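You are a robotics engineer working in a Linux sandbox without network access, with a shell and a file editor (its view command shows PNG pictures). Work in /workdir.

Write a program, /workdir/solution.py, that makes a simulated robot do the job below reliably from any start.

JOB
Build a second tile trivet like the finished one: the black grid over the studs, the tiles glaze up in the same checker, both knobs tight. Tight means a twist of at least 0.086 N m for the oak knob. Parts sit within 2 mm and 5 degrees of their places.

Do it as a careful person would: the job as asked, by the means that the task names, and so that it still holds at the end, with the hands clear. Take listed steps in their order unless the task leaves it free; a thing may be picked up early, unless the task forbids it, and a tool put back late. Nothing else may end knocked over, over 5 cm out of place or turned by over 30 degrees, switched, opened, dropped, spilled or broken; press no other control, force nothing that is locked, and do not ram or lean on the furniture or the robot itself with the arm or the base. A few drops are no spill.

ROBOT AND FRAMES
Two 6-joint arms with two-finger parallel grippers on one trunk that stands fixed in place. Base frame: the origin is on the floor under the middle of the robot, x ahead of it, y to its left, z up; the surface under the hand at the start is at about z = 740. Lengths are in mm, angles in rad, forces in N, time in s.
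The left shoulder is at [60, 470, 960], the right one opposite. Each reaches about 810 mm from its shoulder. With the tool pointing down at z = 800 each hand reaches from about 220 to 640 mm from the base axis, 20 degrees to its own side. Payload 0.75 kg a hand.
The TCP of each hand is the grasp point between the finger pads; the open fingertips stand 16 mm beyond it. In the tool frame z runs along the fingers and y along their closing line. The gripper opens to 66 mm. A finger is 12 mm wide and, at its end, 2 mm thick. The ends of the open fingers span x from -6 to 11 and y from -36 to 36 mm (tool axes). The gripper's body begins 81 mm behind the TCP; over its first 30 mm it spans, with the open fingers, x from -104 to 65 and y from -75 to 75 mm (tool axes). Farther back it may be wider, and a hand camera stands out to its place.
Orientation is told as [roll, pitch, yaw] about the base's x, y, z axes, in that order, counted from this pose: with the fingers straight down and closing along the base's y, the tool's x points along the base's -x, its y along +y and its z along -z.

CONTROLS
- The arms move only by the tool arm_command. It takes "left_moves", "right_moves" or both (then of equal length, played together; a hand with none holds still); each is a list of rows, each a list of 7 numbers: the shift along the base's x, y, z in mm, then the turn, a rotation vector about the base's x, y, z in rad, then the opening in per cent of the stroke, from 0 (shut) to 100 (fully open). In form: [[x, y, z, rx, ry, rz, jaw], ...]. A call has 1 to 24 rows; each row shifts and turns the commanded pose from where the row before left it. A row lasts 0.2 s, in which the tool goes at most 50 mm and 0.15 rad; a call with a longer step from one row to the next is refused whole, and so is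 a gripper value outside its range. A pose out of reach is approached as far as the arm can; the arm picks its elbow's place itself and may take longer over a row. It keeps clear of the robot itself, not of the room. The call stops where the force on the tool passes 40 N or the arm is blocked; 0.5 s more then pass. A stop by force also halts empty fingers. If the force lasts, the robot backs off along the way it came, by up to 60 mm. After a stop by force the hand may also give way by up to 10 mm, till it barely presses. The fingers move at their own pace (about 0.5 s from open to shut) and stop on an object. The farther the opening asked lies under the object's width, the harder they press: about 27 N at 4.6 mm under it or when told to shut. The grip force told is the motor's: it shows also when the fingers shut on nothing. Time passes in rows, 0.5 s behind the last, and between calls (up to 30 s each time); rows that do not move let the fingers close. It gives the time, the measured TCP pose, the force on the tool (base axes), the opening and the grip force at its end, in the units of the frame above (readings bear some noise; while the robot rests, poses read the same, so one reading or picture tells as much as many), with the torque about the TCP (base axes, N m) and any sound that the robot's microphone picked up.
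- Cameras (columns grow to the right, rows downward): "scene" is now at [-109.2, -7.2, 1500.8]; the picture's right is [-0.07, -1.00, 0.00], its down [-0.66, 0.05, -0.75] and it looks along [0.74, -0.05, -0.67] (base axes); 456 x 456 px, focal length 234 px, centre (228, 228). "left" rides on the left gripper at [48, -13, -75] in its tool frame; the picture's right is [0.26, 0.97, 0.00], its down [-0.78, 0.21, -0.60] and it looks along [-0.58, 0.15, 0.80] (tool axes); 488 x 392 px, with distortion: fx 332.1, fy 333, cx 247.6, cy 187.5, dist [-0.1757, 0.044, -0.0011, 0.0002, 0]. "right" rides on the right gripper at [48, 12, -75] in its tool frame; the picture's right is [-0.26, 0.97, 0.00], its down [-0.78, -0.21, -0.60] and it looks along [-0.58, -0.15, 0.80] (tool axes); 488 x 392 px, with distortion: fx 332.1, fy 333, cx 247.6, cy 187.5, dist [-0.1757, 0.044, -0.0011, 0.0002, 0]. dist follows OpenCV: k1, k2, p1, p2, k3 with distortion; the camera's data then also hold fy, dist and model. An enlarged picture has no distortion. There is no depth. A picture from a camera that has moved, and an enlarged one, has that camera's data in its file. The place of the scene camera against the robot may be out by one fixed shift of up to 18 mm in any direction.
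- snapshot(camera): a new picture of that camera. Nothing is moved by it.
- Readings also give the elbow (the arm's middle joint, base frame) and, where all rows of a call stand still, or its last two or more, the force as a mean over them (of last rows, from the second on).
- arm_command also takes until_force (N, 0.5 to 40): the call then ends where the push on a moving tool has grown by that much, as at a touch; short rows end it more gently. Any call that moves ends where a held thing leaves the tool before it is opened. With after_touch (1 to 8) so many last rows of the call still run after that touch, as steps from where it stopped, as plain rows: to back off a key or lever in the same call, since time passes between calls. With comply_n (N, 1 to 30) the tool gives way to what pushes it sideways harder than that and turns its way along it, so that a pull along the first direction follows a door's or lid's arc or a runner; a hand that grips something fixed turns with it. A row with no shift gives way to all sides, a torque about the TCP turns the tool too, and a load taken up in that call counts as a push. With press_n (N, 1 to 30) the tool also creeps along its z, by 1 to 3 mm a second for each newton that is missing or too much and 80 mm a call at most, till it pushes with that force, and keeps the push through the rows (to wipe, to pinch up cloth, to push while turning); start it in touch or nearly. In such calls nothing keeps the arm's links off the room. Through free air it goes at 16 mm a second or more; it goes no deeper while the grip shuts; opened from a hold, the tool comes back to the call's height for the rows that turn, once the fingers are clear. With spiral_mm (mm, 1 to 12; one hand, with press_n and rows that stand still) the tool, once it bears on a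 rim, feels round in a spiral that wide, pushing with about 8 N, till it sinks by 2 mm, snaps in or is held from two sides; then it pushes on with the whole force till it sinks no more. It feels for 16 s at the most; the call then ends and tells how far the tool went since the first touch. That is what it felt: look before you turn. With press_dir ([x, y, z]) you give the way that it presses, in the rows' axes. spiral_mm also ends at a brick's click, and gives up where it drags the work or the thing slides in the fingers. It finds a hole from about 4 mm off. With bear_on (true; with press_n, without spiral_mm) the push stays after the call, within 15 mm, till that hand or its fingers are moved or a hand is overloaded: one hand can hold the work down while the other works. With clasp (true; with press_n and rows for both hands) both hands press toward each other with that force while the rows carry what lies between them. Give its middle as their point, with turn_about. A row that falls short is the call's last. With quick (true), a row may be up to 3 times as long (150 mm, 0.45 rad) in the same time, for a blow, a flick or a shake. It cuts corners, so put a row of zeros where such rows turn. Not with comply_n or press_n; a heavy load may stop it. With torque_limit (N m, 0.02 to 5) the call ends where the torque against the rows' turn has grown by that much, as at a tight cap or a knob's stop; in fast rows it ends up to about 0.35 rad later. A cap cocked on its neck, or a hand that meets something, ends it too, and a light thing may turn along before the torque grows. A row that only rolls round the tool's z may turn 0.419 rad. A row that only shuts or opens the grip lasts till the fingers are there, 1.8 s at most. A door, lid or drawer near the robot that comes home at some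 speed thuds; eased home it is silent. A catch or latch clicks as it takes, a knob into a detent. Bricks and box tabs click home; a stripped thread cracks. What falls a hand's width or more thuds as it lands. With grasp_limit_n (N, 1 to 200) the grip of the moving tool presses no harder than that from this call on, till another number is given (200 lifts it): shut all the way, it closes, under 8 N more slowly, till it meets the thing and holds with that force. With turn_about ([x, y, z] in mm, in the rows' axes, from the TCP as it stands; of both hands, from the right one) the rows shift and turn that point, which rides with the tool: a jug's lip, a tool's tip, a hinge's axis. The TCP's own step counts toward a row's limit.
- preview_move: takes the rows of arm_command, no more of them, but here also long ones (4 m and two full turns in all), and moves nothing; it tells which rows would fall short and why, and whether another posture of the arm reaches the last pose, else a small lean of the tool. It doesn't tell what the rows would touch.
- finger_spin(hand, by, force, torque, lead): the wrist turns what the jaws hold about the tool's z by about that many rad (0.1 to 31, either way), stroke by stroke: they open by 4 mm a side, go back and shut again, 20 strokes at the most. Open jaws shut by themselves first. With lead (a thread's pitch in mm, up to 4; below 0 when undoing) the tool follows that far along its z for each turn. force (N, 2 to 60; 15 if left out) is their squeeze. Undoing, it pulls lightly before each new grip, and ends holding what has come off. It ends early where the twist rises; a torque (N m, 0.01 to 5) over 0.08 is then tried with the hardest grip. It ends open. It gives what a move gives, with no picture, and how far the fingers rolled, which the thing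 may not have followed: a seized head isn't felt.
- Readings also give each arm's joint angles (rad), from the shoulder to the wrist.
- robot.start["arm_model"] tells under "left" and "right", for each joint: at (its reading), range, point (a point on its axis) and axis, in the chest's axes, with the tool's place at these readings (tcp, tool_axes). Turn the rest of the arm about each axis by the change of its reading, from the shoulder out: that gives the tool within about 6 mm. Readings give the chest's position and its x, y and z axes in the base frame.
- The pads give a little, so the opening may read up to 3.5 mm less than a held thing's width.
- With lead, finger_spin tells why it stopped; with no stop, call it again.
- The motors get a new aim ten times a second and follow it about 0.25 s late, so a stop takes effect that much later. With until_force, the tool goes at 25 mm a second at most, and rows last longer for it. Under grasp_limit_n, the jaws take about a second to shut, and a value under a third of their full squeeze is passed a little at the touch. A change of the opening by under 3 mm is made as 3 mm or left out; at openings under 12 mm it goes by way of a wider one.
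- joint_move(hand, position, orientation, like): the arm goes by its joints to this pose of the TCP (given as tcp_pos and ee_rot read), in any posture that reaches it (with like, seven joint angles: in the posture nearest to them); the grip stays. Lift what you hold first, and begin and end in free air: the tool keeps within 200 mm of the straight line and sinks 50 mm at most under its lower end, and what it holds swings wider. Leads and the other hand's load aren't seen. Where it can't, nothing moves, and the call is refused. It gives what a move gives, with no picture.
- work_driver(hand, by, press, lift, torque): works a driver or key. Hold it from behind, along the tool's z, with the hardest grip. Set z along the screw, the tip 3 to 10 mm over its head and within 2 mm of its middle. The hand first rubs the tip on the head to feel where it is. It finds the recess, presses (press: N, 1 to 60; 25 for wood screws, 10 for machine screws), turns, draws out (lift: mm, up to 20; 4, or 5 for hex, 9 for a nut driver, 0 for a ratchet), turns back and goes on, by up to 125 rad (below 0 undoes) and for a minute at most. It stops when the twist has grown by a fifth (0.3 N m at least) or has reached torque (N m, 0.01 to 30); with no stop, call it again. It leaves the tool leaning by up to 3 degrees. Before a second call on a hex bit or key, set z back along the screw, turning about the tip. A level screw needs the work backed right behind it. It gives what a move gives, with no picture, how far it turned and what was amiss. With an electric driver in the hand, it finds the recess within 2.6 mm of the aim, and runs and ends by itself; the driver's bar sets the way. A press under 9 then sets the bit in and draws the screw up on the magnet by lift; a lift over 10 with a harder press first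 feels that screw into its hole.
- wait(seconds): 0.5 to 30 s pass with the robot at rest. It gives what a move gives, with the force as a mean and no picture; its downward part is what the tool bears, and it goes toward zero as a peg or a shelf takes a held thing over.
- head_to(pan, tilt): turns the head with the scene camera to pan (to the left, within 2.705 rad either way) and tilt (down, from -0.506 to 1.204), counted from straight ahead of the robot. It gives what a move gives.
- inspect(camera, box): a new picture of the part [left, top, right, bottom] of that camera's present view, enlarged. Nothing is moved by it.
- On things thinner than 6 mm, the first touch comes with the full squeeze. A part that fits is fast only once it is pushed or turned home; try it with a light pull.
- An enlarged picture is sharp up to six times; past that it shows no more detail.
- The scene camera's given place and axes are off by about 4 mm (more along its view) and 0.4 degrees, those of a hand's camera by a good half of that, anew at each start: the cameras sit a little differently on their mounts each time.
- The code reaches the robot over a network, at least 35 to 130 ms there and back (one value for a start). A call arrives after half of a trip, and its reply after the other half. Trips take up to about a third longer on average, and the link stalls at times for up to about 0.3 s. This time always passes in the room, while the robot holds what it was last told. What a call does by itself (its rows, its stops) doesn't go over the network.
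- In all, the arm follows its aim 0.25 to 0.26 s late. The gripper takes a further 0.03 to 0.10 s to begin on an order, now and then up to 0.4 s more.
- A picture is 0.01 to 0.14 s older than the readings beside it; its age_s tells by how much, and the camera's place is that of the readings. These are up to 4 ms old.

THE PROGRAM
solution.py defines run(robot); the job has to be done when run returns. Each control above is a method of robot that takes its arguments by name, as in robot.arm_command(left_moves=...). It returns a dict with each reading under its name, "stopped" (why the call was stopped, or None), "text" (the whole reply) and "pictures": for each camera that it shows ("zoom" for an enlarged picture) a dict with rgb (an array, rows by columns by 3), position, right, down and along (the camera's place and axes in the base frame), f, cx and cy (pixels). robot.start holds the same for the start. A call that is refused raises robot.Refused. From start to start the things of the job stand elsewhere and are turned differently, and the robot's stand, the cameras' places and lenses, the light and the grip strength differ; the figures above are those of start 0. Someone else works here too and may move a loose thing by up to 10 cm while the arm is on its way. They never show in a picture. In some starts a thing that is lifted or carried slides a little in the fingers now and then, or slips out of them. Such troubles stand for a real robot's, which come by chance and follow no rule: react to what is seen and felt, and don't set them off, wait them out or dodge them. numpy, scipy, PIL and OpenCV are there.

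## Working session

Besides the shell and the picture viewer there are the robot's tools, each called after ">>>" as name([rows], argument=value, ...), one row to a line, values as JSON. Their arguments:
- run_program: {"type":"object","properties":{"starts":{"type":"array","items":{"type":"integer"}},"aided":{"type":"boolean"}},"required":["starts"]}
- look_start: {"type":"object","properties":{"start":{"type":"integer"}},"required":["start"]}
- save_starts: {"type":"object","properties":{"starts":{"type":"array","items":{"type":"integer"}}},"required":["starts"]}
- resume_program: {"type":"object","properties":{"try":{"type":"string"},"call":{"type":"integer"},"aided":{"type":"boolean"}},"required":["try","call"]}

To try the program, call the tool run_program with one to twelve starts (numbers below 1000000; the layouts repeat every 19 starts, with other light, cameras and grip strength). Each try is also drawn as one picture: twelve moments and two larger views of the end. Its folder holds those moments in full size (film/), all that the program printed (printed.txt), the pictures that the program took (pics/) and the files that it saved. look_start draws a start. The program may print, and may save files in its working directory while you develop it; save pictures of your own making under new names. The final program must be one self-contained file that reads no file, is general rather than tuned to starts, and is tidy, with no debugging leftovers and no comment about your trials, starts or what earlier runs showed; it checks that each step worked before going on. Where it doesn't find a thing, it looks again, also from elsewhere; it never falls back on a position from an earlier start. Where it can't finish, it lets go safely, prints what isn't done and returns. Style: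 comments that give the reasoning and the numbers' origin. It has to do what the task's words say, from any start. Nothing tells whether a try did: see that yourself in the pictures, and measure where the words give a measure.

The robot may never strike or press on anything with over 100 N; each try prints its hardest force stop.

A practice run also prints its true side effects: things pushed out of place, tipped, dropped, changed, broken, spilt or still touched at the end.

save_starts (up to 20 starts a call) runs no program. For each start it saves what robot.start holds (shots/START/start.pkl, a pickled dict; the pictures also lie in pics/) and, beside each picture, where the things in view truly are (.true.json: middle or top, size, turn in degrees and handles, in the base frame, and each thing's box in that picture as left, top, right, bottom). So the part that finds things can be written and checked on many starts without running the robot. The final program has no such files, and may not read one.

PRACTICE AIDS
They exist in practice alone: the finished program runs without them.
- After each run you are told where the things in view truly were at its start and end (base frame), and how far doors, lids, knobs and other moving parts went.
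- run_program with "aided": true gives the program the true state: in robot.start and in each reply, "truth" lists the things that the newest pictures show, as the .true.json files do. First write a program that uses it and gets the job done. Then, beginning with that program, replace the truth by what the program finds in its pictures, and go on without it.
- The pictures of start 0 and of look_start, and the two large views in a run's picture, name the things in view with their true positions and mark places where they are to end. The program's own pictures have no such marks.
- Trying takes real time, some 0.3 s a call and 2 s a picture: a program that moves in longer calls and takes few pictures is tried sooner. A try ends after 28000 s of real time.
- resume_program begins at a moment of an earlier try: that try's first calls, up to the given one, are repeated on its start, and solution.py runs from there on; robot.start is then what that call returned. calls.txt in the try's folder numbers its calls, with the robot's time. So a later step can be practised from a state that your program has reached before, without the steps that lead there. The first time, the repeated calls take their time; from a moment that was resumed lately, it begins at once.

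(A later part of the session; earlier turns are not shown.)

```bash
cd /workdir && cat dev/h_job.py
```

```text
# ---------------------------------------------------------------- the job

CRUISE = TABLE + 115     # height of an empty hand's TCP on its way; the tallest thing in reach has 66 mm
STUDS = (-STUD_X, STUD_X)


def on_seat(seat, T, period, shift, turn):
    """Whether a part at T, which looks the same after each turn by period, lies on a seat within these bounds."""
    local = inv(seat) @ T
    return max(norm(local[:2, 3]), abs(local[2, 3])) < shift and max(tilt_of(local), abs(wrap(yaw_of(local), period))) < turn


class Job:
    def __init__(self, robot):
        self.robot, self.belief = robot, Belief()
        self.arms = [Arm(robot, self.belief, side) for side in ('left', 'right')]
        self.head = Head(robot, self.belief)
        self.plinth, self.grid, self.pin, self.piece = (Body(self.belief, np.eye(4), np.ones(6), None, shape)
                                                        for shape in (PLINTH_SHAPE, GRID_SHAPE, STUD_SHAPE, None))
        self.survey, self.pattern, self.loose = None, None, []
        self.calibrated, self.held, self.spot = set(), None, None
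        self.filled, self.tight = set(), set()

    # ---- what is where

    @property
    def grid_on(self):
        return self.grid.parent is self.plinth

    def seat(self, pocket):
        return pocket_pose(self.grid.pose, pocket)

    def stud(self, x):
        """Where a knob ends up on the stud at x."""
        return self.plinth.pose @ pose((x, 0, PLINTH_TOP + GRID_TOP))

    def fitted(self):
        """The plinth, the grid and the parts that are built in."""
        return ([self.plinth, self.grid]
                + [Sighting(TILE_SHAPES[self.pattern[pocket]], self.seat(pocket), 1) for pocket in self.filled]
                + [Sighting(KNOB_SHAPE, self.stud(x), 1) for x in self.tight])

    def find(self, body, guesses, view, others=()):
        """Start a plate anew from the first of the guesses (pose, sigmas) that the head's picture bears out."""
        def misfit(guess):
            body.put(*guess)
            return 0.05 * guess[1][2] ** 0.5 - body.fit(view, self.head.camera, others)[2]
        guess = cheapest(guesses, misfit)[1]
        if guess is not None:
            body.put(*guess)
        if guess is None or not body.see(view, self.head.camera, others):
            raise Trouble('the plinth or the grid is not to be seen')

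    def read_model(self, survey, grids):
        """Read the checker off the finished trivet. Once ours is full too, ours is the nearer one."""
        for T in sorted(grids, key=lambda T: -T[0, 3]):
            seen = [survey.colour_at(pocket_pose(T, pocket), PLINTH_TOP + 8, 6) for pocket in POCKETS]
            for colours in (('green', 'cream'), ('cream', 'green')):
                pattern = {pocket: colours[sum(pocket) % 2] for pocket in POCKETS}
                if sum(colour == pattern[pocket] for pocket, colour in zip(POCKETS, seen)) >= 7:
                    self.pattern, self.model = pattern, T
                    return
        if self.pattern is None:
            raise Trouble('the finished trivet is not to be seen')

    def find_plates(self, survey):
        if self.grid_on:
            self.plinth.loosen(lying(3, 0.03, 0, 0))
            if self.grid.see(survey.view, self.head.camera, self.fitted()):
                return
        grids, plinths = survey.grids(), survey.plinths()[:1]
        if plinths:
            self.find(self.plinth, [(T, lying(6, 0.05)) for T in plinths], survey.view)
        self.read_model(survey, grids)
        grids = [T for T in grids if norm(T[:3, 3] - self.model[:3, 3]) > 60][:1]
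        # The grid lies on its rails or on the plinth, unless it has slipped or hangs on the studs.
        self.find(self.grid, [(raised(T, height), sigmas) for T in grids for height, sigmas in
                              ((RAILS, lying(6, 0.05, 0.7)), (5, lying(10, 0.05, 5, 0.1)), (30, lying(10, 0.05, 6, 0.1)))],
                  survey.view, self.fitted()[2:])
        if not plinths:
            below = flat_pose(*self.grid.position[:2], TABLE, yaw_of(self.grid.pose))
            self.find(self.plinth, [(below, lying(3, 0.03)), (below, lying(15, 0.15))], survey.view, [self.grid])
        self.check_grid()

    def check_grid(self):
        """If the grid lies over the studs, it moves with the plinth from now on."""
        seat = raised(self.plinth.pose, PLINTH_TOP)
        if on_seat(seat, self.grid.pose, np.pi, 5.0, 0.04):
            self.plinth.put(self.plinth.pose, lying(1, 0.01))
            self.grid.put(seat, lying(0.4, 0.003, 0.1, 0.001), self.plinth)
        return self.grid_on

    def take_stock(self):
        for arm in self.arms:
            arm.park()
        survey = self.head.survey()
        if self.survey is None:      # the head camera is up to 18 mm off, till a part of known size places it
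            for T in survey.plinths()[:1]:
                self.find(self.plinth, [(T, lying(6, 0.05))], survey.view)
            survey = Survey(survey.view, self.head.camera)
        self.survey = survey
        self.find_plates(survey)
        taken = [(self.model, 45), (self.plinth.pose, 10)]
        self.loose = survey.tiles(taken) + survey.knobs(taken)
        for pocket in POCKETS if self.grid_on else ():
            colour = survey.colour_at(self.seat(pocket), TILE_TOP)
            if colour is None:
                self.filled.discard(pocket)
            elif pocket not in self.filled:
                seen = best_stance(survey.view, self.head.camera.pose, TILE_SHAPES[colour],
                                   apply(self.seat(pocket), UP * TILE_TOP / 2), self.fitted())
                if colour == self.pattern[pocket] and on_seat(self.seat(pocket), seen.pose, QUARTER, 3.5, 0.07):
                    self.filled.add(pocket)
                elif seen.support > 0.6:
                    self.loose.append(seen)

    def see_plate(self, arm, view, plate):
        """Place the plinth or the grid by a hand's picture; if it isn't there, look round its place."""
        others = self.fitted() + ([self.piece] if self.piece.parent else [])
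        for shift in (0, 5):
            (plate.parent if plate.parent is self.plinth else plate).loosen(lying(shift, shift / 100, 0, 0))
            if plate.see(view, arm.camera, others):
                return
        raise Trouble('the plinth or the grid is not where it was')

    def face(self, arm, point, distance, turn=0.0):
        """Aim the arm's camera at a point from so far off."""
        def vantage(yaw, tilt):
            T = spun(bearing(point - arm.pivots[1]) + yaw) @ hold_at((0, 0, 0), tilt)
            return pose(T[:3, 3] + point - apply(T @ arm.mount, UP * distance), T[:3, :3])

        options = [vantage(yaw, tilt) for yaw in (turn, -turn) for tilt in (-0.2, 0.0, 0.2, 0.4)]
        T = cheapest(options, lambda T: effort(arm, T, OPEN))[1]
        arm.travel(options[1] if T is None else T, CRUISE)

    def use(self, arm):
        """Clear the other arm away. Before an arm's first work, two looks at the trivet calibrate it."""
        for other in self.arms:
            if other is not arm:
                other.park()
        if arm in self.calibrated:
            return
        plate = self.grid if self.grid_on else self.plinth
        for distance, turn in ((340, 0.0), (260, 0.5)):
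            self.face(arm, plate.position, distance, turn)
            self.see_plate(arm, arm.look(calibrate=True), plate)
        self.calibrated.add(arm)

    # ---- taking and leaving things

    def grab(self, arm, body, hold):
        """From above the body: go down, shut the fingers, and check by the opening that they have it."""
        arm.move(raised(body.pose @ hold, 2), 12)
        arm.settle(body.pose @ hold, 1.6, 20, 4)
        arm.grip(0)
        if abs(arm.width - WIDTHS[body.shape]) > 4:
            raise Trouble('the fingers did not get hold of the part')
        self.held = Plan(0, arm, body, hold, body.pose)
        # The fingers centre and square what they grip; only a miss along their pads stays.
        miss = (inv(body.pose @ hold) @ arm.pose)[:3, 3] * (1, 0, 1)
        body.put(arm.pose @ inv(hold @ pose(miss)), [1.0, 0.4, 1.0, 0.015, 0.03 if body is self.grid else 0.012, 0.015], arm)

    def see_held(self, view):
        """Place the held part in the hand, where it may have slid."""
        arm, body = self.held.arm, self.held.part
        if abs(arm.width - WIDTHS[body.shape]) > 4:
            raise Trouble('the part has slipped out of the fingers')
        # Seen face-on, a part's tilt shows only weakly: it counts as turned only if that fits clearly better.
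        body.loosen([0.8, 0.2, 0.8, 0.003, 0.006, 0.003])
        firm, cov = body.fit(view, arm.camera)[2], self.belief.cov.copy()
        if firm < 0.8:
            body.loosen([4, 0.5, 4, 0.03, 0.15, 0.03])
            if body.fit(view, arm.camera)[2] < firm + 0.1:
                self.belief.cov = cov
        if not body.see(view, arm.camera, needed=0.45):
            raise Trouble('the part is not to be seen between the fingers')

    def tool_for(self, T):
        """The tool's pose that brings the held part to T."""
        return T @ inv(self.held.part.local)

    def release(self, room=8.0, back=0.0):
        """Open the fingers by so many mm, and lift the hand clear."""
        arm, body = self.held.arm, self.held.part
        arm.grip(min(OPEN, WIDTHS[body.shape] + room))
        body.put(body.pose, [2, 2, 2, 0.03, 0.03, 0.03])
        self.held = None
        # Straight up between the tiles, then back a little, where the camera has the part in full view.
        arm.arrive(arm.way_through([raised(arm.pose, 25), raised(arm.pose @ pose(AHEAD * back), 45)], 15))

    def set_down(self, T):
        """Lower the held part till it stands at T, and leave it there."""
        arm = self.held.arm
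        arm.move(self.tool_for(raised(T, 6)), 15)
        arm.settle(self.tool_for(raised(T, 4)), 2.0, 20, 3)
        arm.push([self.tool_for(raised(T, -2))], 3)
        self.release(14)

    def see_piece(self, arm, part, plate=None):
        """Look at a tile or knob from the hand, and at the plate that it lies on; gives what is seen there."""
        view = arm.look()
        if plate:
            self.see_plate(arm, view, plate)
        others = self.fitted() + [other for other in self.loose if norm(middle_of(other) - middle_of(part)) > 12]
        seen = best_stance(view, arm.camera.pose, part.shape, middle_of(part), others)
        if seen.support < 0.6:
            raise Trouble('a part is not where it was')
        return seen

    def take_piece(self, parts, choose):
        """Take one of these tiles or knobs, as planned by choose(parts). Gives the plan."""
        plan = choose(parts)
        arm, before = plan.arm, plan.part
        self.use(arm)
        arm.jaw = opening_for(before.shape)
        # From straight above, a part shows no sides and lies at the picture's rim; so the hand stands back.
        arm.travel(raised(before.pose @ plan.hold @ pose(AHEAD * 35), 70), CRUISE)
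        seen = self.see_piece(arm, before)
        self.loose = [other for other in self.loose if norm(middle_of(other) - middle_of(before)) > 12] + [seen]
        plan = choose([seen])
        if plan.arm is not arm:
            arm = plan.arm
            self.use(arm)
            arm.jaw = opening_for(seen.shape)
        piece, level = self.piece, tilt_of(seen.pose) < 0.03
        piece.shape = seen.shape
        piece.put(plan.part.pose, lying(3, 0.04, 2, 0.004 if level else 0.04))
        if norm(twist_between(arm.pose, piece.pose @ plan.hold)[3:]) > 0.3:
            arm.travel(raised(piece.pose @ plan.hold, 70), CRUISE)
        # The last look is from just over the part, in case it has been moved in the meantime.
        arm.move(raised(piece.pose @ plan.hold, 26), 15)
        self.loose.pop()
        if not piece.see(arm.look(), arm.camera, self.fitted() + self.loose):
            raise Trouble('a part is not where it was')
        self.grab(arm, piece, plan.hold)
        return plan

    def carry(self, plate, place, height):
        """Carry the held part low, so that it would not fall far, to so high over a place on the plate."""
        T = self.tool_for(raised(plate.pose @ place, height))
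        self.held.arm.travel(T, T[2, 3])
        return self.look_over()

    def look_over(self):
        """Place both the held part and the trivet by one picture, so that the arm's errors drop out."""
        view = self.held.arm.look()
        self.see_held(view)
        self.see_plate(self.held.arm, view, self.grid)
        return view

    def touched(self):
        """The trivet slides at a few newtons, and the grid has some play on the studs."""
        self.plinth.loosen(lying(2, 0.02, 0, 0))
        self.grid.loosen(lying(0.3, 0.002, 0, 0))

    # ---- the plinth

    def plan_drag(self):
        """Where the plinth has to go for the arms to reach all of it from above, and by which way."""
        room = np.float32(np.minimum(self.survey.room(self.plinth.pose, self.loose), PLAN[..., 0] - self.survey.edge + 4))
        rim = np.vstack([PLINTH_SHAPE.samples[::3, :3], *PLINTH_SHAPE.corners])
        here = np.r_[self.plinth.position[:2], yaw_of(self.plinth.pose)]
        spots = PLAN[::3, ::3][norm(PLAN[::3, ::3] - here[:2]) < 260]

        def crowding(x, y, yaw):
            """How much is missing of 10 mm of room all round."""
            cells = (apply(flat_pose(x, y, TABLE, yaw), rim)[:, :2] - PLAN[0, 0]) / CELL
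            return max(0.0, 10 - sample(room, cells[None, :, ::-1]).min())

        # Crosswise, each stud is near one arm, and the body can come close to the table's edge.
        _, goal = cheapest(spots, lambda spot: max(norm(spot - arm.pivots[1, :2]) for arm in self.arms)
                           + 30 * crowding(*spot, QUARTER))
        turn = wrap(QUARTER - here[2], np.pi)
        if norm(goal - here[:2]) < 20 and abs(turn) < 0.15:
            return None
        options = []
        for yaw in here[2] + np.array([turn, turn - np.copysign(np.pi, turn)]):
            # It turns on the way to some spot that has room for that, and goes straight from there.
            ways = (np.vstack([np.linspace(here, (*spot, yaw), 9), np.linspace((*spot, yaw), (*goal, yaw), 5)[1:]])
                    for spot in spots[::7] if norm(spot - here[:2]) + norm(spot - goal) < norm(goal - here[:2]) + 60)
            toll, way = cheapest(ways, lambda way: np.mean([crowding(*step) for step in way]) / 2
                                 + norm(np.diff(way[:, :2], axis=0)).sum() / 500)
            poses = [flat_pose(x, y, TABLE, angle) for x, y, angle in way]
            for arm in self.arms:
                for hold in TAB_HOLDS:
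                    tools = [T @ hold for T in poses[::2]]
                    cost = toll + 0.3 * abs(yaw - here[2]) + max(effort(arm, T, OPEN) for T in tools)
                    if cost < np.inf and abs(np.diff([arm.posture(T) for T in tools], axis=0)).max() < 2:
                        options.append(Plan(cost, arm, self.plinth, hold, poses))
        return cheapest(options, lambda plan: plan.cost)[1]

    def drag(self, plan):
        """Draw the plinth over the table by one of its tabs."""
        arm, plinth = plan.arm, self.plinth
        self.use(arm)
        arm.jaw = OPEN
        arm.travel(raised(plinth.pose @ plan.hold, 70), CRUISE)
        self.see_plate(arm, arm.look(), plinth)
        self.grab(arm, plinth, plan.hold)
        arm.push([self.tool_for(raised(T, 2)) for T in plan.goal[1:]], 10)
        arm.settle(self.tool_for(plan.goal[-1]), 3.0, 100, 2)
        self.release(OPEN)

    # ---- the grid

    def lay_grid(self):
        grid, plinth = self.grid, self.plinth
        plan = plan_carry(self.arms, [Sighting(GRID_SHAPE, grid.pose, 1)], GRID_HOLDS,
                          [raised(plinth.pose, PLINTH_TOP)], self.loose)
        if plan is None:
            raise Trouble('no arm reaches both the grid and the plinth')
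        arm, hold, seat = plan.arm, inv(grid.pose) @ plan.part.pose @ plan.hold, inv(plinth.pose) @ plan.goal
        seat = seat @ inv(plan.part.pose) @ grid.pose
        self.use(arm)
        arm.jaw = opening_for(GRID_SHAPE)
        arm.travel(raised(grid.pose @ hold, 90), CRUISE)
        self.see_plate(arm, arm.look(), grid)
        arm.move(raised(grid.pose @ hold, 25), 15)
        self.see_plate(arm, arm.look(), grid)
        self.grab(arm, grid, hold)
        arm.move(raised(arm.pose, 30), 8)
        T = self.tool_for(raised(plinth.pose @ seat, STUD + 18))
        arm.travel(T, T[2, 3])
        self.see_from_head(arm)
        if not any(self.thread_grid(seat) for _ in range(4)):
            raise Trouble('the grid does not go over the studs')
        self.release(14)
        self.take_stock()
        if not self.grid_on:
            raise Trouble('the grid is not over the studs')

    def see_from_head(self, arm):
        """The held grid hides the plinth from the hand; the head sees both in one picture."""
        self.see_held(arm.look())
        view = self.head.look(apply(self.plinth.pose, np.vstack(PLINTH_SHAPE.corners) * (1.2, 1.2, 2)), 1400)
        into = inv(self.head.camera.pose) @ arm.pose
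        view.cover(apply(into, [(x, y, z) for x in (-104, 70) for y in (-75, 75) for z in (-60, -240)]), 4)
        view.cover(apply(into, [(x, y, z) for x in (-25, 25) for y in (-30, 30) for z in (0, -60)]), 4)
        self.plinth.loosen(lying(0.5, 0.003, 0, 0))
        self.grid.see(view, self.head.camera)
        self.see_plate(self.head, view, self.plinth)

    def thread_grid(self, seat):
        """One attempt to lower the held grid over both studs; tells whether it went all the way down."""
        arm = self.held.arm

        def over(height):
            return self.tool_for(raised(self.plinth.pose @ seat, height))

        def height():
            return (inv(self.plinth.pose @ seat) @ self.grid.pose)[2, 3]

        arm.move(over(STUD + 5), 6)
        self.see_from_head(arm)
        arm.settle(over(STUD + 3), 0.9, STUD_X)
        arm.push([over(STUD - 6)], 2)
        if height() < STUD - 3:
            arm.push([over(-1)], 3)
        if height() > 5:
            arm.send([np.zeros(6)] * 2, press_n=6, spiral_mm=4, press_dir=[0, 0, -1])
        self.touched()
        return height() < 5      # hanging on one stud, its middle stays half a stud's length up

    # ---- the tiles and the knobs

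    def fetch(self, parts, holds, plate, place):
        """Take one of these parts so that it can go to a place on the plate; gives that place, turned to suit.

        Where no arm reaches both, the other arm hands the part on by setting it down on a tile.
        """
        shape = parts[0].shape

        def choose(parts):
            obstacles, goal = self.fitted() + self.loose, plate.pose @ place
            plan = plan_carry(self.arms, parts, holds, [goal], obstacles)
            if plan is None or plan.cost > 3.5:
                tops = [raised(self.seat(pocket), TILE_TOP) for pocket in self.filled]
                relays = [(plan_carry([giver], parts, KNOB_HOLDS if shape is KNOB_SHAPE else holds, [top], obstacles),
                           plan_carry([taker], [Sighting(shape, top, 1)], holds, [goal], []))
                          for top in tops for giver, taker in (self.arms, self.arms[::-1])]
                cost, relay = cheapest(relays, lambda pair: pair[0].cost + pair[1].cost if all(pair) else np.inf)
                if cost < (plan.cost if plan else np.inf):
                    plan = relay[0]
            if plan is None:
                raise Trouble('a part is out of reach')
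            return plan._replace(goal=inv(plate.pose) @ plan.goal)

        for _ in range(3):
            goal = self.take_piece(parts, choose).goal
            self.held.arm.move(raised(self.held.arm.pose, 30), 10)
            if norm(goal[:3, 3] - place[:3, 3]) < 6:
                return goal
            self.carry(plate, goal, 35)
            self.set_down(plate.pose @ goal)
            parts = [Sighting(shape, self.piece.pose, 1)]
            self.loose += parts
        raise Trouble('a part could not be handed on')

    def next_tile(self):
        """Which pocket to fill next, and the tiles to choose from. What lies on the trivet goes first."""
        tiles = sorted((part for part in self.loose if part.shape is not KNOB_SHAPE), key=lambda part: -part.support)
        empty = sorted(set(POCKETS) - self.filled, key=lambda pocket: norm(self.seat(pocket)[:3, 3] - self.arms[0].pivots[1]))
        strays = [tile for tile in tiles if plate_gap(self.grid.pose, tile.pose[:3, 3]) < 5]
        for stray in strays:
            for pocket in sorted(empty, key=lambda pocket: norm(self.seat(pocket)[:3, 3] - stray.pose[:3, 3])):
                if TILE_SHAPES[self.pattern[pocket]] is stray.shape and all(
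                        norm(other.pose[:2, 3] - self.seat(pocket)[:2, 3]) > 48 for other in strays if other is not stray):
                    return pocket, [stray]
        for pocket in empty:
            # A find beyond the number that is still wanted is a false one, and has the poorest fit.
            wanted = sum(self.pattern[other] == self.pattern[pocket] for other in empty)
            parts = [tile for tile in tiles if tile.shape is TILE_SHAPES[self.pattern[pocket]]][:wanted]
            if parts:
                return pocket, parts
        raise Trouble('a tile is not to be seen')

    def slide_in(self, seat):
        """Set the held tile into a pocket (its seat in the grid's frame).

        The pocket has about 1 mm of play, less than the hand's own scatter. So the tile is dipped in by
        one corner, 2.5 mm short of the pocket's corner each way, and slid on till both walls stop it.
        Then it is square over the pocket, and is levelled and pressed home.
        """
        arm = self.held.arm
        # The trivet may give way to this, so the push goes toward where it lay at first.
        corner = np.copysign((1, 1, 0), (self.grid.pose @ seat)[:3, :3].T @ (self.spot - self.plinth.position))

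        def stage(shift, height, dip=0.11):      # that dip puts the corner 4.4 mm under the middle
            return self.tool_for(self.grid.pose @ seat @ pose(shift * corner + UP * height, rot(np.cross(UP, corner) * dip)))

        arm.move(stage(-2.5, GRID_TOP + 10), 12)
        self.look_over()
        arm.settle(stage(-2.5, GRID_TOP + 2.5), 1.3)
        arm.push([stage(5, GRID_TOP + 0.5), stage(3, 0, 0.06), stage(1, -3, 0)], 2)
        self.touched()

    def set_tile(self, pocket, parts):
        seat = self.fetch(parts, TILE_HOLDS, self.grid, pocket_pose(np.eye(4), pocket))
        arm = self.held.arm
        self.carry(self.grid, seat, 40)
        self.slide_in(seat)
        self.release(back=20)
        seen = self.see_piece(arm, Sighting(self.piece.shape, self.seat(pocket), 1), self.grid)
        if on_seat(self.seat(pocket), seen.pose, QUARTER, 2.5, 0.06):
            self.filled.add(pocket)
        else:
            self.loose.append(seen)

    def thread_knob(self, seat, shift):
        """One attempt to push the held knob onto its stud; tells whether it sank by the 6 mm of plain bore."""
        arm = self.held.arm

        def over(height):
            return self.tool_for(self.plinth.pose @ seat @ pose(shift + UP * height))

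        arm.move(over(STUD_END + 6), 12)
        self.look_over()
        arm.settle(over(STUD_END + 3), 0.6, 0)
        arm.push([over(0)], 2)
        self.touched()
        self.look_over()
        return (inv(self.plinth.pose @ seat) @ self.piece.pose)[2, 3] < STUD_END - 3

    def tighten(self, seat):
        """Screw the held knob down, stroke by stroke, till the wrist stalls on it."""
        arm, turned = self.held.arm, 0.0
        for _ in range(24):      # the thread takes about 35 rad, or 11 strokes
            stroke = min(3.3, 2.8 - arm.wrist)
            short = arm.roll(stroke, torque_limit=0.12)
            # The wrist lags by 0.02 rad at the most when it runs free; each 0.015 rad more is 0.1 N m.
            if short > 0.04 and arm.roll(0.1) > 0.035:
                return
            if not turned:
                arm.relax()
            turned += stroke - short
            arm.grip(opening_for(KNOB_SHAPE) - 3)
            goal = raised(self.plinth.pose @ seat, max(0.0, STUD_END - 6 - turned / (2 * np.pi))) @ SPINNING_HOLD
            for share in (0.5, 1.0):
                arm.roll(-share * (arm.wrist + 1.6), 0.6 * (goal[:3, 3] - arm.position))
            arm.grip(0)
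            if abs(arm.width - WIDTHS[KNOB_SHAPE]) > 5:
                raise Trouble('a knob has come off its stud')
        raise Trouble('a knob does not get tight')

    def screw_knob(self, x):
        parts = [part for part in self.loose if part.shape is KNOB_SHAPE][:len(STUDS) - len(self.tight)]
        if not parts:
            raise Trouble('a knob is not to be seen')
        seat = self.fetch(parts, [SPINNING_HOLD], self.plinth, inv(self.plinth.pose) @ self.stud(x))
        arm = self.held.arm
        view = self.carry(self.plinth, seat, 45)
        # The grid has play on the studs, so the stud itself has to be seen.
        self.pin.put(self.stud(x), np.full(6, 1e-3), self.plinth)
        self.pin.see(view, arm.camera, [self.piece])
        if not any(self.thread_knob(seat, 1.5 * shift) for shift in [0 * UP] + SIDES):
            raise Trouble('a knob does not go onto its stud')
        self.tighten(seat)
        self.touched()
        self.release(14, back=20)
        self.tight.add(x)

    # ---- all of it

    def work(self):
        """Look over the table and carry on from there. Tells whether all was found done."""
        self.take_stock()
        if len(self.filled) == len(POCKETS) and len(self.tight) == len(STUDS):
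            return True
        if not self.grid_on:
            plan = self.plan_drag()
            if plan:
                self.drag(plan)
                self.take_stock()
            self.lay_grid()
        if self.spot is None:
            self.spot = self.plinth.position
        for _ in range(2 * len(POCKETS)):
            if len(self.filled) < len(POCKETS):
                self.set_tile(*self.next_tile())
        for x in STUDS:
            if x not in self.tight:
                self.screw_knob(x)
        return False

    def let_go(self):
        """After a step that failed: put back what is still held, and open the hands."""
        try:
            if self.held:
                arm, body = self.held.arm, self.held.part
                arm.relax()
                if abs(arm.width - WIDTHS[body.shape]) < 4 and body is not self.plinth:
                    T = self.tool_for(raised(self.held.goal, 30))
                    arm.travel(T, self.tool_for(raised(body.pose, TABLE + 60 - body.position[2]))[2, 3])
                    self.set_down(self.held.goal)
        except (Trouble, self.robot.Refused):
            pass
        if self.held:
            self.held.part.put(self.held.part.pose, np.ones(6))
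            self.held = None
        for arm in self.arms:
            if arm.jaw == 0:
                arm.grip(min(OPEN, arm.width + 10))


def run(robot):
    job = Job(robot)
    for _ in range(6):
        try:
            if job.work():
                return
        except (Trouble, robot.Refused) as trouble:
            print('Starting over from a new look:', trouble)
            job.let_go()
```

```bash
cd /workdir && cat dev/a_geom.py dev/b_shapes.py dev/c_view.py
```

```text
from collections import namedtuple

import cv2
import numpy as np
from scipy.spatial import ConvexHull
from scipy.spatial.transform import Rotation

# ---------------------------------------------------------------- geometry
# Poses are 4x4 matrices in mm; a twist is [shift, rotation vector].

AHEAD, LEFT, UP = np.eye(3)
QUARTER = np.pi / 2
FINGERS_DOWN = np.diag([-1.0, 1.0, -1.0])   # the tool's axes at roll = pitch = yaw = 0


def rot(vector):
    return Rotation.from_rotvec(vector).as_matrix()


def rotvec(matrix):
    return Rotation.from_matrix(matrix).as_rotvec()


def pose(position=(0, 0, 0), axes=None):
    T = np.eye(4)
    T[:3, 3] = position
    if axes is not None:
        T[:3, :3] = axes
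    return T


def flat_pose(x, y, z, yaw):
    return pose((x, y, z), rot(UP * yaw))


def inv(T):
    return pose(-T[:3, :3].T @ T[:3, 3], T[:3, :3].T)


def apply(T, points):
    return np.asarray(points, float) @ T[:3, :3].T + T[:3, 3]


def nudged(T, twist):
    """T shifted, and turned about its own origin, by a twist in the outer axes."""
    return pose(T[:3, 3] + twist[:3], rot(twist[3:]) @ T[:3, :3])


def raised(T, height):
    return pose(T[:3, 3] + UP * height, T[:3, :3])


def twist_between(A, B):
    """The twist that nudges A into B."""
    return np.r_[B[:3, 3] - A[:3, 3], rotvec(B[:3, :3] @ A[:3, :3].T)]


def spun(angle):
    return pose(axes=rot(UP * angle))


def bearing(v):
    return np.arctan2(v[1], v[0])


def yaw_of(T):
    return bearing(T[:3, 0])


def tilt_of(T):
    return np.arccos(np.clip(T[2, 2], -1, 1))


def wrap(angle, period=2 * np.pi):
    return (angle + period / 2) % period - period / 2


def norm(v):
    return np.linalg.norm(v, axis=-1)


def unit(v):
    return v / np.maximum(norm(v), 1e-9)[..., None]


def dot(a, b):
    return (a * b).sum(-1)


def skew(v):
    return np.cross(np.eye(3), v)


def square_up(axes):
    """The rotation nearest to axes that were told with few decimals."""
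    u, _, vt = np.linalg.svd(axes)
    return u @ vt


# ---------------------------------------------------------------- the parts
# Sizes in mm, measured in enlarged pictures. A part's frame lies in the middle of its
# underside, with z up and x along its length.

TABLE = 740.0            # height of the table top; the filter bends the robot's errors round it
BOARD = 9.0              # thickness of the two boards on which the parts are laid out
RAILS = 21.0             # height over the table at which the grid lies on its board
BODY, LENGTH, TAB = 171.5, 251.0, 47.8     # plinth and grid: square body, length and width over the tabs
PLINTH_TOP = 20.0
STUD_X, STUD = 107.0, 17.0                # the studs' distance from the middle, and their length
GRID_TOP, PITCH, POCKET = 5.7, 56.1, 41.3
STUD_END = STUD - GRID_TOP
TILE, TILE_TOP = 39.5, 13.4
HEAD_RADIUS, STEM_RADIUS, STEM_TOP, KNOB_TOP = 14.8, 8.8, 16.2, 32.3
FINGERTIP = np.array([3.6, 0.0, 16.0])     # middle between the fingers' ends, in the tool's frame
POCKETS = [(i, j) for i in (-1, 0, 1) for j in (-1, 0, 1)]


class Shape:
    """A rigid shape: samples along its rounded edges, and convex solids that fill it.

    tint weighs the logarithms of red, green and blue so that the shape scores higher than
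    what lies round it; None where no such weighing exists.
    """

    def __init__(self, tint, narrowest, glazed=False):
        self.tint, self.narrowest, self.glazed = tint, narrowest, glazed
        self.samples = np.zeros((0, 11))     # core point, both faces' normals, radius, solid
        self.solids, self.corners = [], []

    def add_solid(self, corners):
        self.corners.append(np.array(corners, float))
        self.solids.append(np.unique(ConvexHull(corners).equations.round(6), axis=0))

    def add_block(self, x0, x1, half_width, height):
        self.add_solid([(x, y, z) for x in (x0, x1) for y in (-half_width, half_width)
                        for z in (0, height)])

    def add_edge(self, start, end, face, other_face, radius, count):
        """An edge of the latest solid, told by where its two faces would meet unrounded."""
        share = (np.arange(count)[:, None] + 0.5) / count
        points = (1 - share) * start + share * end - radius * (np.asarray(face) + other_face)
        rest = np.r_[face, other_face, radius, len(self.solids) - 1]
        self.samples = np.vstack([self.samples, np.c_[points, np.tile(rest, (count, 1))]])

    def add_wall(self, middle, normal, width, height, radius, step):
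        """The upper and lower edge of an upright wall."""
        along = np.cross(UP, normal) * width / 2
        for z, face in ((0, -UP), (height, UP)):
            self.add_edge(middle - along + UP * z, middle + along + UP * z, face, normal, radius,
                          max(2, round(width / step)))

    def outline(self, eye):
        """Edge samples that face the eye: point, tangent, way out, whether it is a silhouette, solid."""
        core, face, other = np.split(self.samples[:, :9], 3, axis=1)
        ray, tangent = unit(eye - core), unit(np.cross(face, other))
        slant = np.c_[dot(face, ray), dot(other, ray)]
        facing = slant > 0
        rim = facing[:, 0] != facing[:, 1]
        out = unit(np.cross(tangent, ray))
        out *= np.sign(dot(out, face + other))[:, None]
        points = core + self.samples[:, 9:10] * np.where(rim[:, None], out, unit(face + other))
        keep = rim | (facing.all(1) & self.glazed)
        rim &= (slant.max(1) > 0.3) | (not self.glazed)     # at a grazing angle, glaze mirrors what is beside it
        return points[keep], tangent[keep], out[keep], rim[keep], self.samples[keep, 10]

    def gap(self, points):
        """About how far the nearest of these points lies outside the shape."""
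        return min((points @ planes[:, :3].T + planes[:, 3]).max(1).min() for planes in self.solids)

    def hides(self, points, eye, own=None):
        """Which points' rays to the eye pass through the shape (but for each point's own solid)."""
        hidden = np.zeros(len(points), bool)
        for index, planes in enumerate(self.solids):
            # The top is lowered a little, so that what rests on it stays in view.
            depth = points @ planes[:, :3].T + planes[:, 3] + 0.7 * planes[:, 2] - 0.2
            slope = (eye - points) @ planes[:, :3].T + 1e-12
            enter = np.where(slope < 0, -depth / slope, 0).max(1)
            leave = np.where(slope > 0, -depth / slope, 1).min(1)
            hidden |= (np.maximum(enter, 0) < leave) & (own != index)
        return hidden


SIDES = [AHEAD, LEFT, -AHEAD, -LEFT]
ORANGE, GREEN, BLACK, BRIGHT = (0.0, 1.0, -1.0), (-1.0, 1.0, 0.0), (-0.4, -0.2, 0.0), (0.0, 0.2, 0.4)


def plate_shape(tint, height, radius, pockets):
    """The plinth or the grid. The walls are told without their rounded corners."""
    shape = Shape(tint, PITCH - POCKET if pockets else TAB)
    shape.add_block(-BODY / 2, BODY / 2, BODY / 2, height)
    for s in (-1, 1):
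        shape.add_wall(s * LEFT * BODY / 2, s * LEFT, BODY - 16, height, radius, 6)
        for t in (-1, 1):
            shape.add_wall(np.array([s * BODY / 2, t * (BODY + TAB - 4) / 4, 0]), s * AHEAD,
                           (BODY - TAB) / 2 - 12, height, radius, 6)
    for i, j in pockets:
        for side in SIDES:
            shape.add_wall(np.array([i, j, 0]) * PITCH - side * POCKET / 2, side, POCKET - 6,
                           height, radius, 7)
    for s in (-1, 1):
        shape.add_block(s * BODY / 2, s * LENGTH / 2, TAB / 2, height)
        shape.add_wall(s * AHEAD * LENGTH / 2, s * AHEAD, TAB - 24, height, radius, 4)
        for t in (-1, 1):
            shape.add_wall(np.array([s * (BODY + LENGTH - 16) / 4, t * TAB / 2, 0]), t * LEFT,
                           (LENGTH - BODY) / 2 - 16, height, radius, 5)
    return shape


def tile_shape(tint):
    shape = Shape(tint, TILE, glazed=True)
    shape.add_block(-TILE / 2, TILE / 2, TILE / 2, TILE_TOP)
    for side, neighbour in zip(SIDES, SIDES[1:] + SIDES[:1]):
        shape.add_wall(side * TILE / 2, side, TILE - 6, TILE_TOP, 0.5, 3)
        corner = (side + neighbour) * TILE / 2
        shape.add_edge(corner + 2 * UP, corner + (TILE_TOP - 2) * UP, side, neighbour, 0.6, 4)
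    return shape


def turned_shape(tint, cylinders):
    """Upright cylinders, each told by its radius, its ends' heights and its rims (height, face, rounding)."""
    shape = Shape(tint, 2 * cylinders[0][0])
    round_about = [rot(UP * a) @ AHEAD for a in np.arange(32) * np.pi / 16]
    for radius, low, high, rims in cylinders:
        shape.add_solid([way * radius + UP * z for way in round_about[::2] for z in (low, high)])
        for z, face, rounding in rims:
            for way in round_about:
                shape.add_edge(way * radius + UP * z, way * radius + UP * z, face, way, rounding, 1)
        # A cylinder's flank is four edges, each rounded with the whole radius.
        for side, neighbour in zip(SIDES, SIDES[1:] + SIDES[:1]):
            corner = (side + neighbour) * radius
            shape.add_edge(corner + UP * (low + 2), corner + UP * (high - 3), side, neighbour, radius, 4)
    return shape


def finger_section(opening, side, back):
    """Corners of a finger's cross-section, so far back from its tip, in the tool's frame."""
    far, near = -1.35 - 0.353 * back, 8.5 + 0.202 * back
    inner, outer = opening / 2 + 0.095 * back, opening / 2 + 2.15 + 0.426 * back
    return np.array([(x, side * y, FINGERTIP[2] - back)
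                     for x, y in ((far, inner), (near, inner), (near, outer), (far, outer))])


def fingers_shape(opening):
    """The last 24 mm of both fingers, where their edges are straight."""
    shape = Shape(BLACK, 10.0)
    for side in (-1, 1):
        tip, root = finger_section(opening, side, 0), finger_section(opening, side, 24)
        shape.add_solid(np.vstack([tip, root]))
        faces = [-side * unit(np.cross(root[k] - tip[k], tip[k - 1] - tip[k])) for k in range(4)]
        for k in range(4):
            shape.add_edge(0.9 * tip[k] + 0.1 * root[k], root[k], faces[k], faces[k - 3], 0.0, 12)
        shape.add_edge(tip[0] + AHEAD, tip[1] - AHEAD, faces[1], UP, 0.0, 8)
    return shape


PLINTH_SHAPE = plate_shape(ORANGE, PLINTH_TOP, 1.5, [])
GRID_SHAPE = plate_shape(BLACK, GRID_TOP, 0.3, POCKETS)
TILE_SHAPES = {'green': tile_shape(GREEN), 'cream': tile_shape(None)}
KNOB_SHAPE = turned_shape(ORANGE, [(STEM_RADIUS, 0, STEM_TOP, [(0, -UP, 0.5)]),
                                   (HEAD_RADIUS, STEM_TOP, KNOB_TOP, [(STEM_TOP, -UP, 1.5), (KNOB_TOP, UP, 5.5)])])
STUD_SHAPE = turned_shape(BRIGHT, [(3.0, 0, STUD_END, [(STUD_END, UP, 0.7)])])     # as much as shows over the grid


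# ---------------------------------------------------------------- pictures

class View:
    """One picture with its lens."""

    def __init__(self, picture):
        axes = np.array([picture['right'], picture['down'], picture['along']]).T
        self.told = pose(picture['position'], square_up(axes))
        self.focal = np.array([picture['f'], picture.get('fy', picture['f'])])
        self.centre = np.array([picture['cx'], picture['cy']]) - 0.5   # OpenCV counts from pixel middles
        self.lens = picture.get('dist')
        self.colour = cv2.GaussianBlur(picture['rgb'].astype(np.float32), (0, 0), 0.7)
        self.log = np.log(self.colour + 10)     # the 10 keeps the grain of black things small
        self.free = np.zeros(self.colour.shape[:2], np.uint8)
        self.free[3:-3, 3:-3] = 1

    def pixels(self, points):
        depth = np.maximum(points[..., 2], 1.0)
        x, y = points[..., 0] / depth, points[..., 1] / depth
        if self.lens is not None:
            k1, k2, p1, p2, k3 = self.lens
            r = x * x + y * y
            gain = 1 + r * (k1 + r * (k2 + r * k3))
            x, y = (x * gain + 2 * p1 * x * y + p2 * (r + 2 * x * x),
                    y * gain + 2 * p2 * x * y + p1 * (r + 2 * y * y))
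        return np.clip(np.stack([x, y], -1) * self.focal + self.centre, -9000, 9000)

    def cover(self, points, margin):
        """Leave out what a convex thing with these corners covers."""
        hull = cv2.convexHull(self.pixels(points).round().astype(np.int32))
        cv2.fillConvexPoly(self.free, hull, 0)
        cv2.polylines(self.free, [hull], True, 0, 2 * margin)


def sample(image, pixels, method=cv2.INTER_LINEAR):
    """The image at a table of pixels."""
    return cv2.remap(image, pixels.astype(np.float32), None, method, borderMode=cv2.BORDER_REPLICATE)


def difference(step):
    """The size of a step in colour. Hue counts more than brightness, which shadows change too."""
    grey = step.mean(-1, keepdims=True)
    return norm(grey + 2.5 * (step - grey))


class Outline:
    """What a camera should see of a shape that stands at the pose T in the camera's frame."""

    def __init__(self, view, shape, T, others):
        eye = inv(T)[:3, 3]
        points, tangent, out, rim, own = shape.outline(eye)
        shown = ~shape.hides(points, eye, own)
        for other, place in others:
            into = inv(place) @ T
            shown &= ~other.hides(apply(into, points), apply(into, eye))
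        self.lever, tangent, out = (v[shown] @ T[:3, :3].T for v in (points, tangent, out))
        self.rim = rim[shown]
        points = self.lever + T[:3, 3]
        self.pixels = view.pixels(points)
        lens = np.stack([view.pixels(points + 0.01 * way) - self.pixels for way in np.eye(3)], -1) / 0.01
        self.tangent = unit(np.einsum('nij,nj->ni', lens, tangent))
        self.normal = self.tangent @ [[0, 1], [-1, 0]]
        self.normal *= np.sign(np.einsum('ni,nij,nj->n', self.normal, lens, out))[:, None]
        pull = np.einsum('ni,nij->nj', self.normal, lens)
        self.slope = np.c_[pull, np.cross(self.lever, pull)]   # pixels outward per unit of twist


def contrast(view, shape, pixels, normal, rim, reach):
    """For each trial (a row of pixels), how well its edges part the shape from its surroundings."""
    low = np.clip(pixels.min((0, 1)) - 3 * reach, 0, np.array(view.free.shape[::-1]) - 1).astype(int)
    high = np.maximum(pixels.max((0, 1)) + 3 * reach, low + 1).astype(int)
    image = view.log[low[1]:high[1], low[0]:high[0]]
    image = cv2.GaussianBlur(image if shape.tint is None else image @ np.float32(shape.tint), (0, 0), reach / 3)
    step = sample(image, pixels - low - reach * normal) - sample(image, pixels - low + reach * normal)
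    score = np.tanh(difference(step) / 0.2) if shape.tint is None else np.tanh(step / 0.4) * rim
    return (score * sample(view.free, pixels, cv2.INTER_NEAREST)).mean(1)


def search(view, shape, T, spread, others):
    """A rough pose: try many poses within the spread, keep the best, narrow down, and repeat."""
    random = np.random.default_rng(0)
    root = np.linalg.cholesky(spread)
    mean, width = np.zeros(6), 1.3 * np.eye(6)
    for _ in range(12):
        centre = nudged(T, root @ mean)
        seen = Outline(view, shape, centre, others)
        if len(seen.pixels) < 8:
            break
        doubt = np.median(norm(seen.slope @ root @ width))
        if doubt < 1.0:
            break
        trials = mean + random.standard_normal((500, 6)) @ width.T
        twists = (trials - mean) @ root.T
        few = slice(None, None, 1 + len(seen.pixels) // 160)
        points = seen.lever[few] @ rot(-twists[:, 3:]) + (centre[:3, 3] + twists[:, :3])[:, None]
        reach = np.clip(0.7 * doubt, 2.0, max(2.0, 0.3 * shape.narrowest * view.focal[0] / T[2, 3]))
        score = contrast(view, shape, view.pixels(points), seen.normal[few], seen.rim[few], reach)
        best = trials[np.argsort(0.004 * dot(trials, trials) - score)[:30]]
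        mean, width = best.mean(0), np.linalg.cholesky(np.cov(best.T) + 0.05 * width @ width.T)
    return nudged(T, root @ mean)


def find_edges(view, shape, seen, reach):
    """Along each sample's normal: how far off the likeliest edge lies, and how much it counts."""
    steps = np.arange(-2 * reach - 1, 2 * reach + 1.1, 0.5)
    line = seen.pixels[:, None] + steps[:, None] * seen.normal[:, None]
    profile = sum(sample(view.colour, line + k * seen.tangent[:, None], cv2.INTER_CUBIC)
                  for k in (-3, -1.5, 0, 1.5, 3)) / 5
    strength = difference(profile[:, 2:] - profile[:, :-2])
    before, here, after = strength[:, :-2], strength[:, 1:-1], strength[:, 2:]
    # Grain makes steps of about 2 levels a pixel; from 10 on an edge is a plain one.
    worth = (here >= before) * (here > after) * here ** 2 / (here ** 2 + 6.0 ** 2)
    if shape.tint is not None:
        tinted = np.log(np.maximum(profile, 0) + 10) @ shape.tint
        # The tint falls across the shape's outline, but hardly across a shadow's.
        worth *= np.where(seen.rim[:, None], np.clip((tinted[:, :-4] - tinted[:, 4:]) / 0.05, 0.2, 1.0), 1.0)
    rows = np.arange(len(worth))
    k = (worth * np.exp(-0.5 * (steps[2:-2] / reach) ** 2)).argmax(1)
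    a, b, c = before[rows, k], here[rows, k], after[rows, k]
    offset = steps[k + 2] + np.clip(0.25 * (a - c) / np.minimum(a - 2 * b + c, -1e-6), -0.25, 0.25)
    free = sample(view.free, seen.pixels[:, None], cv2.INTER_NEAREST)[:, 0] > 0
    return offset, worth[rows, k] * free, free


def match(view, shape, T, spread, others):
    """Fit a shape's edges to a picture, starting from the pose T with the covariance spread.

    Gives the pose, its covariance and the share of the outline in view that lies on edges.
    """
    fitted, prior = search(view, shape, T, spread, others), np.linalg.inv(spread)
    for reach in (3.0, 3.0, 2.0, 1.5, 1.5):
        seen = Outline(view, shape, fitted, others)
        if len(seen.pixels) < 12:
            return T, spread, 0.0
        offset, worth, free = find_edges(view, shape, seen, reach)
        if free.sum() < 12:
            return T, spread, 0.0
        # A crease is a soft change of shade, less sure than a silhouette. Samples on one edge share
        # their errors, so that many of them count as about 30 with half a pixel of noise each.
        weight = np.where(seen.rim, 1.0, 0.25) * free
        trust = worth * weight * min(1.0, 30 / free.sum()) / 0.5 ** 2
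        twist, back = np.zeros(6), twist_between(fitted, T)
        for _ in range(4):
            miss = offset - seen.slope @ twist
            weighted = seen.slope.T * (trust / (1 + (miss / (0.4 * reach)) ** 2))
            information = weighted @ seen.slope + prior
            twist = np.linalg.solve(information, weighted @ offset + prior @ back)
        fitted = nudged(fitted, twist)
    near = abs(miss) < max(1.0, 0.5 * view.focal[0] / fitted[2, 3])     # the shapes are true to half a mm
    support = np.average(np.minimum(2 * worth, 1) * near, weights=weight)
    return fitted, np.linalg.inv(information), support


Sighting = namedtuple('Sighting', 'shape pose support')


def try_pose(view, eye, shape, T, sigmas, others=()):
    """Match a shape near the pose T in the picture of a camera at eye; all in the base frame."""
    into = inv(eye)
    turn = np.kron(np.eye(2), into[:3, :3])
    fitted, _, support = match(view, shape, into @ T, turn @ np.diag(np.square(sigmas)) @ turn.T,
                               [(other.shape, into @ other.pose) for other in others])
    return Sighting(shape, eye @ fitted, support)


def best_stance(view, eye, shape, middle, others=()):
    """Find how a tile or knob stands whose middle is known to about 5 mm."""
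    if shape is KNOB_SHAPE:
        # Upright is by far the likeliest; upside down it rocks on its dome; else it lies on its side.
        height = KNOB_TOP
        groups = [([np.eye(3)], 0.005, 0.01, 0.18), ([rot(AHEAD * np.pi)], 0.1, 0.01, 0.03),
                  ([rot(UP * k * QUARTER / 2) @ rot(AHEAD * QUARTER) for k in range(8)], 0.15, 0.25, 0.0)]
    else:
        # A tile lies flat, or leans from a board down to the table by about 0.3 rad.
        height, yaws = TILE_TOP, [rot(UP * k * QUARTER / 3) for k in range(3)]
        groups = [(yaws, 0.005, 0.2, 0.07), ([yaw @ rot(0.3 * side) for yaw in yaws for side in SIDES], 0.1, 0.2, 0.0)]
    tries = []
    for stances, tilt, yaw, favour in groups:
        for axes in stances:
            seen = try_pose(view, eye, shape, pose(middle, axes) @ pose(-UP * height / 2), lying(4, yaw, 4, tilt), others)
            if tilt_of(seen.pose) >= 0.6 * tilt_of(pose(axes=axes)):      # else it is an earlier stance again
                tries.append((seen.support + favour, seen))
        score, best = max(tries, key=lambda entry: entry[0])
        if score > 0.93:
            break
    return best


def middle_of(part):
    return apply(part.pose, UP * (KNOB_TOP if part.shape is KNOB_SHAPE else TILE_TOP) / 2)
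```

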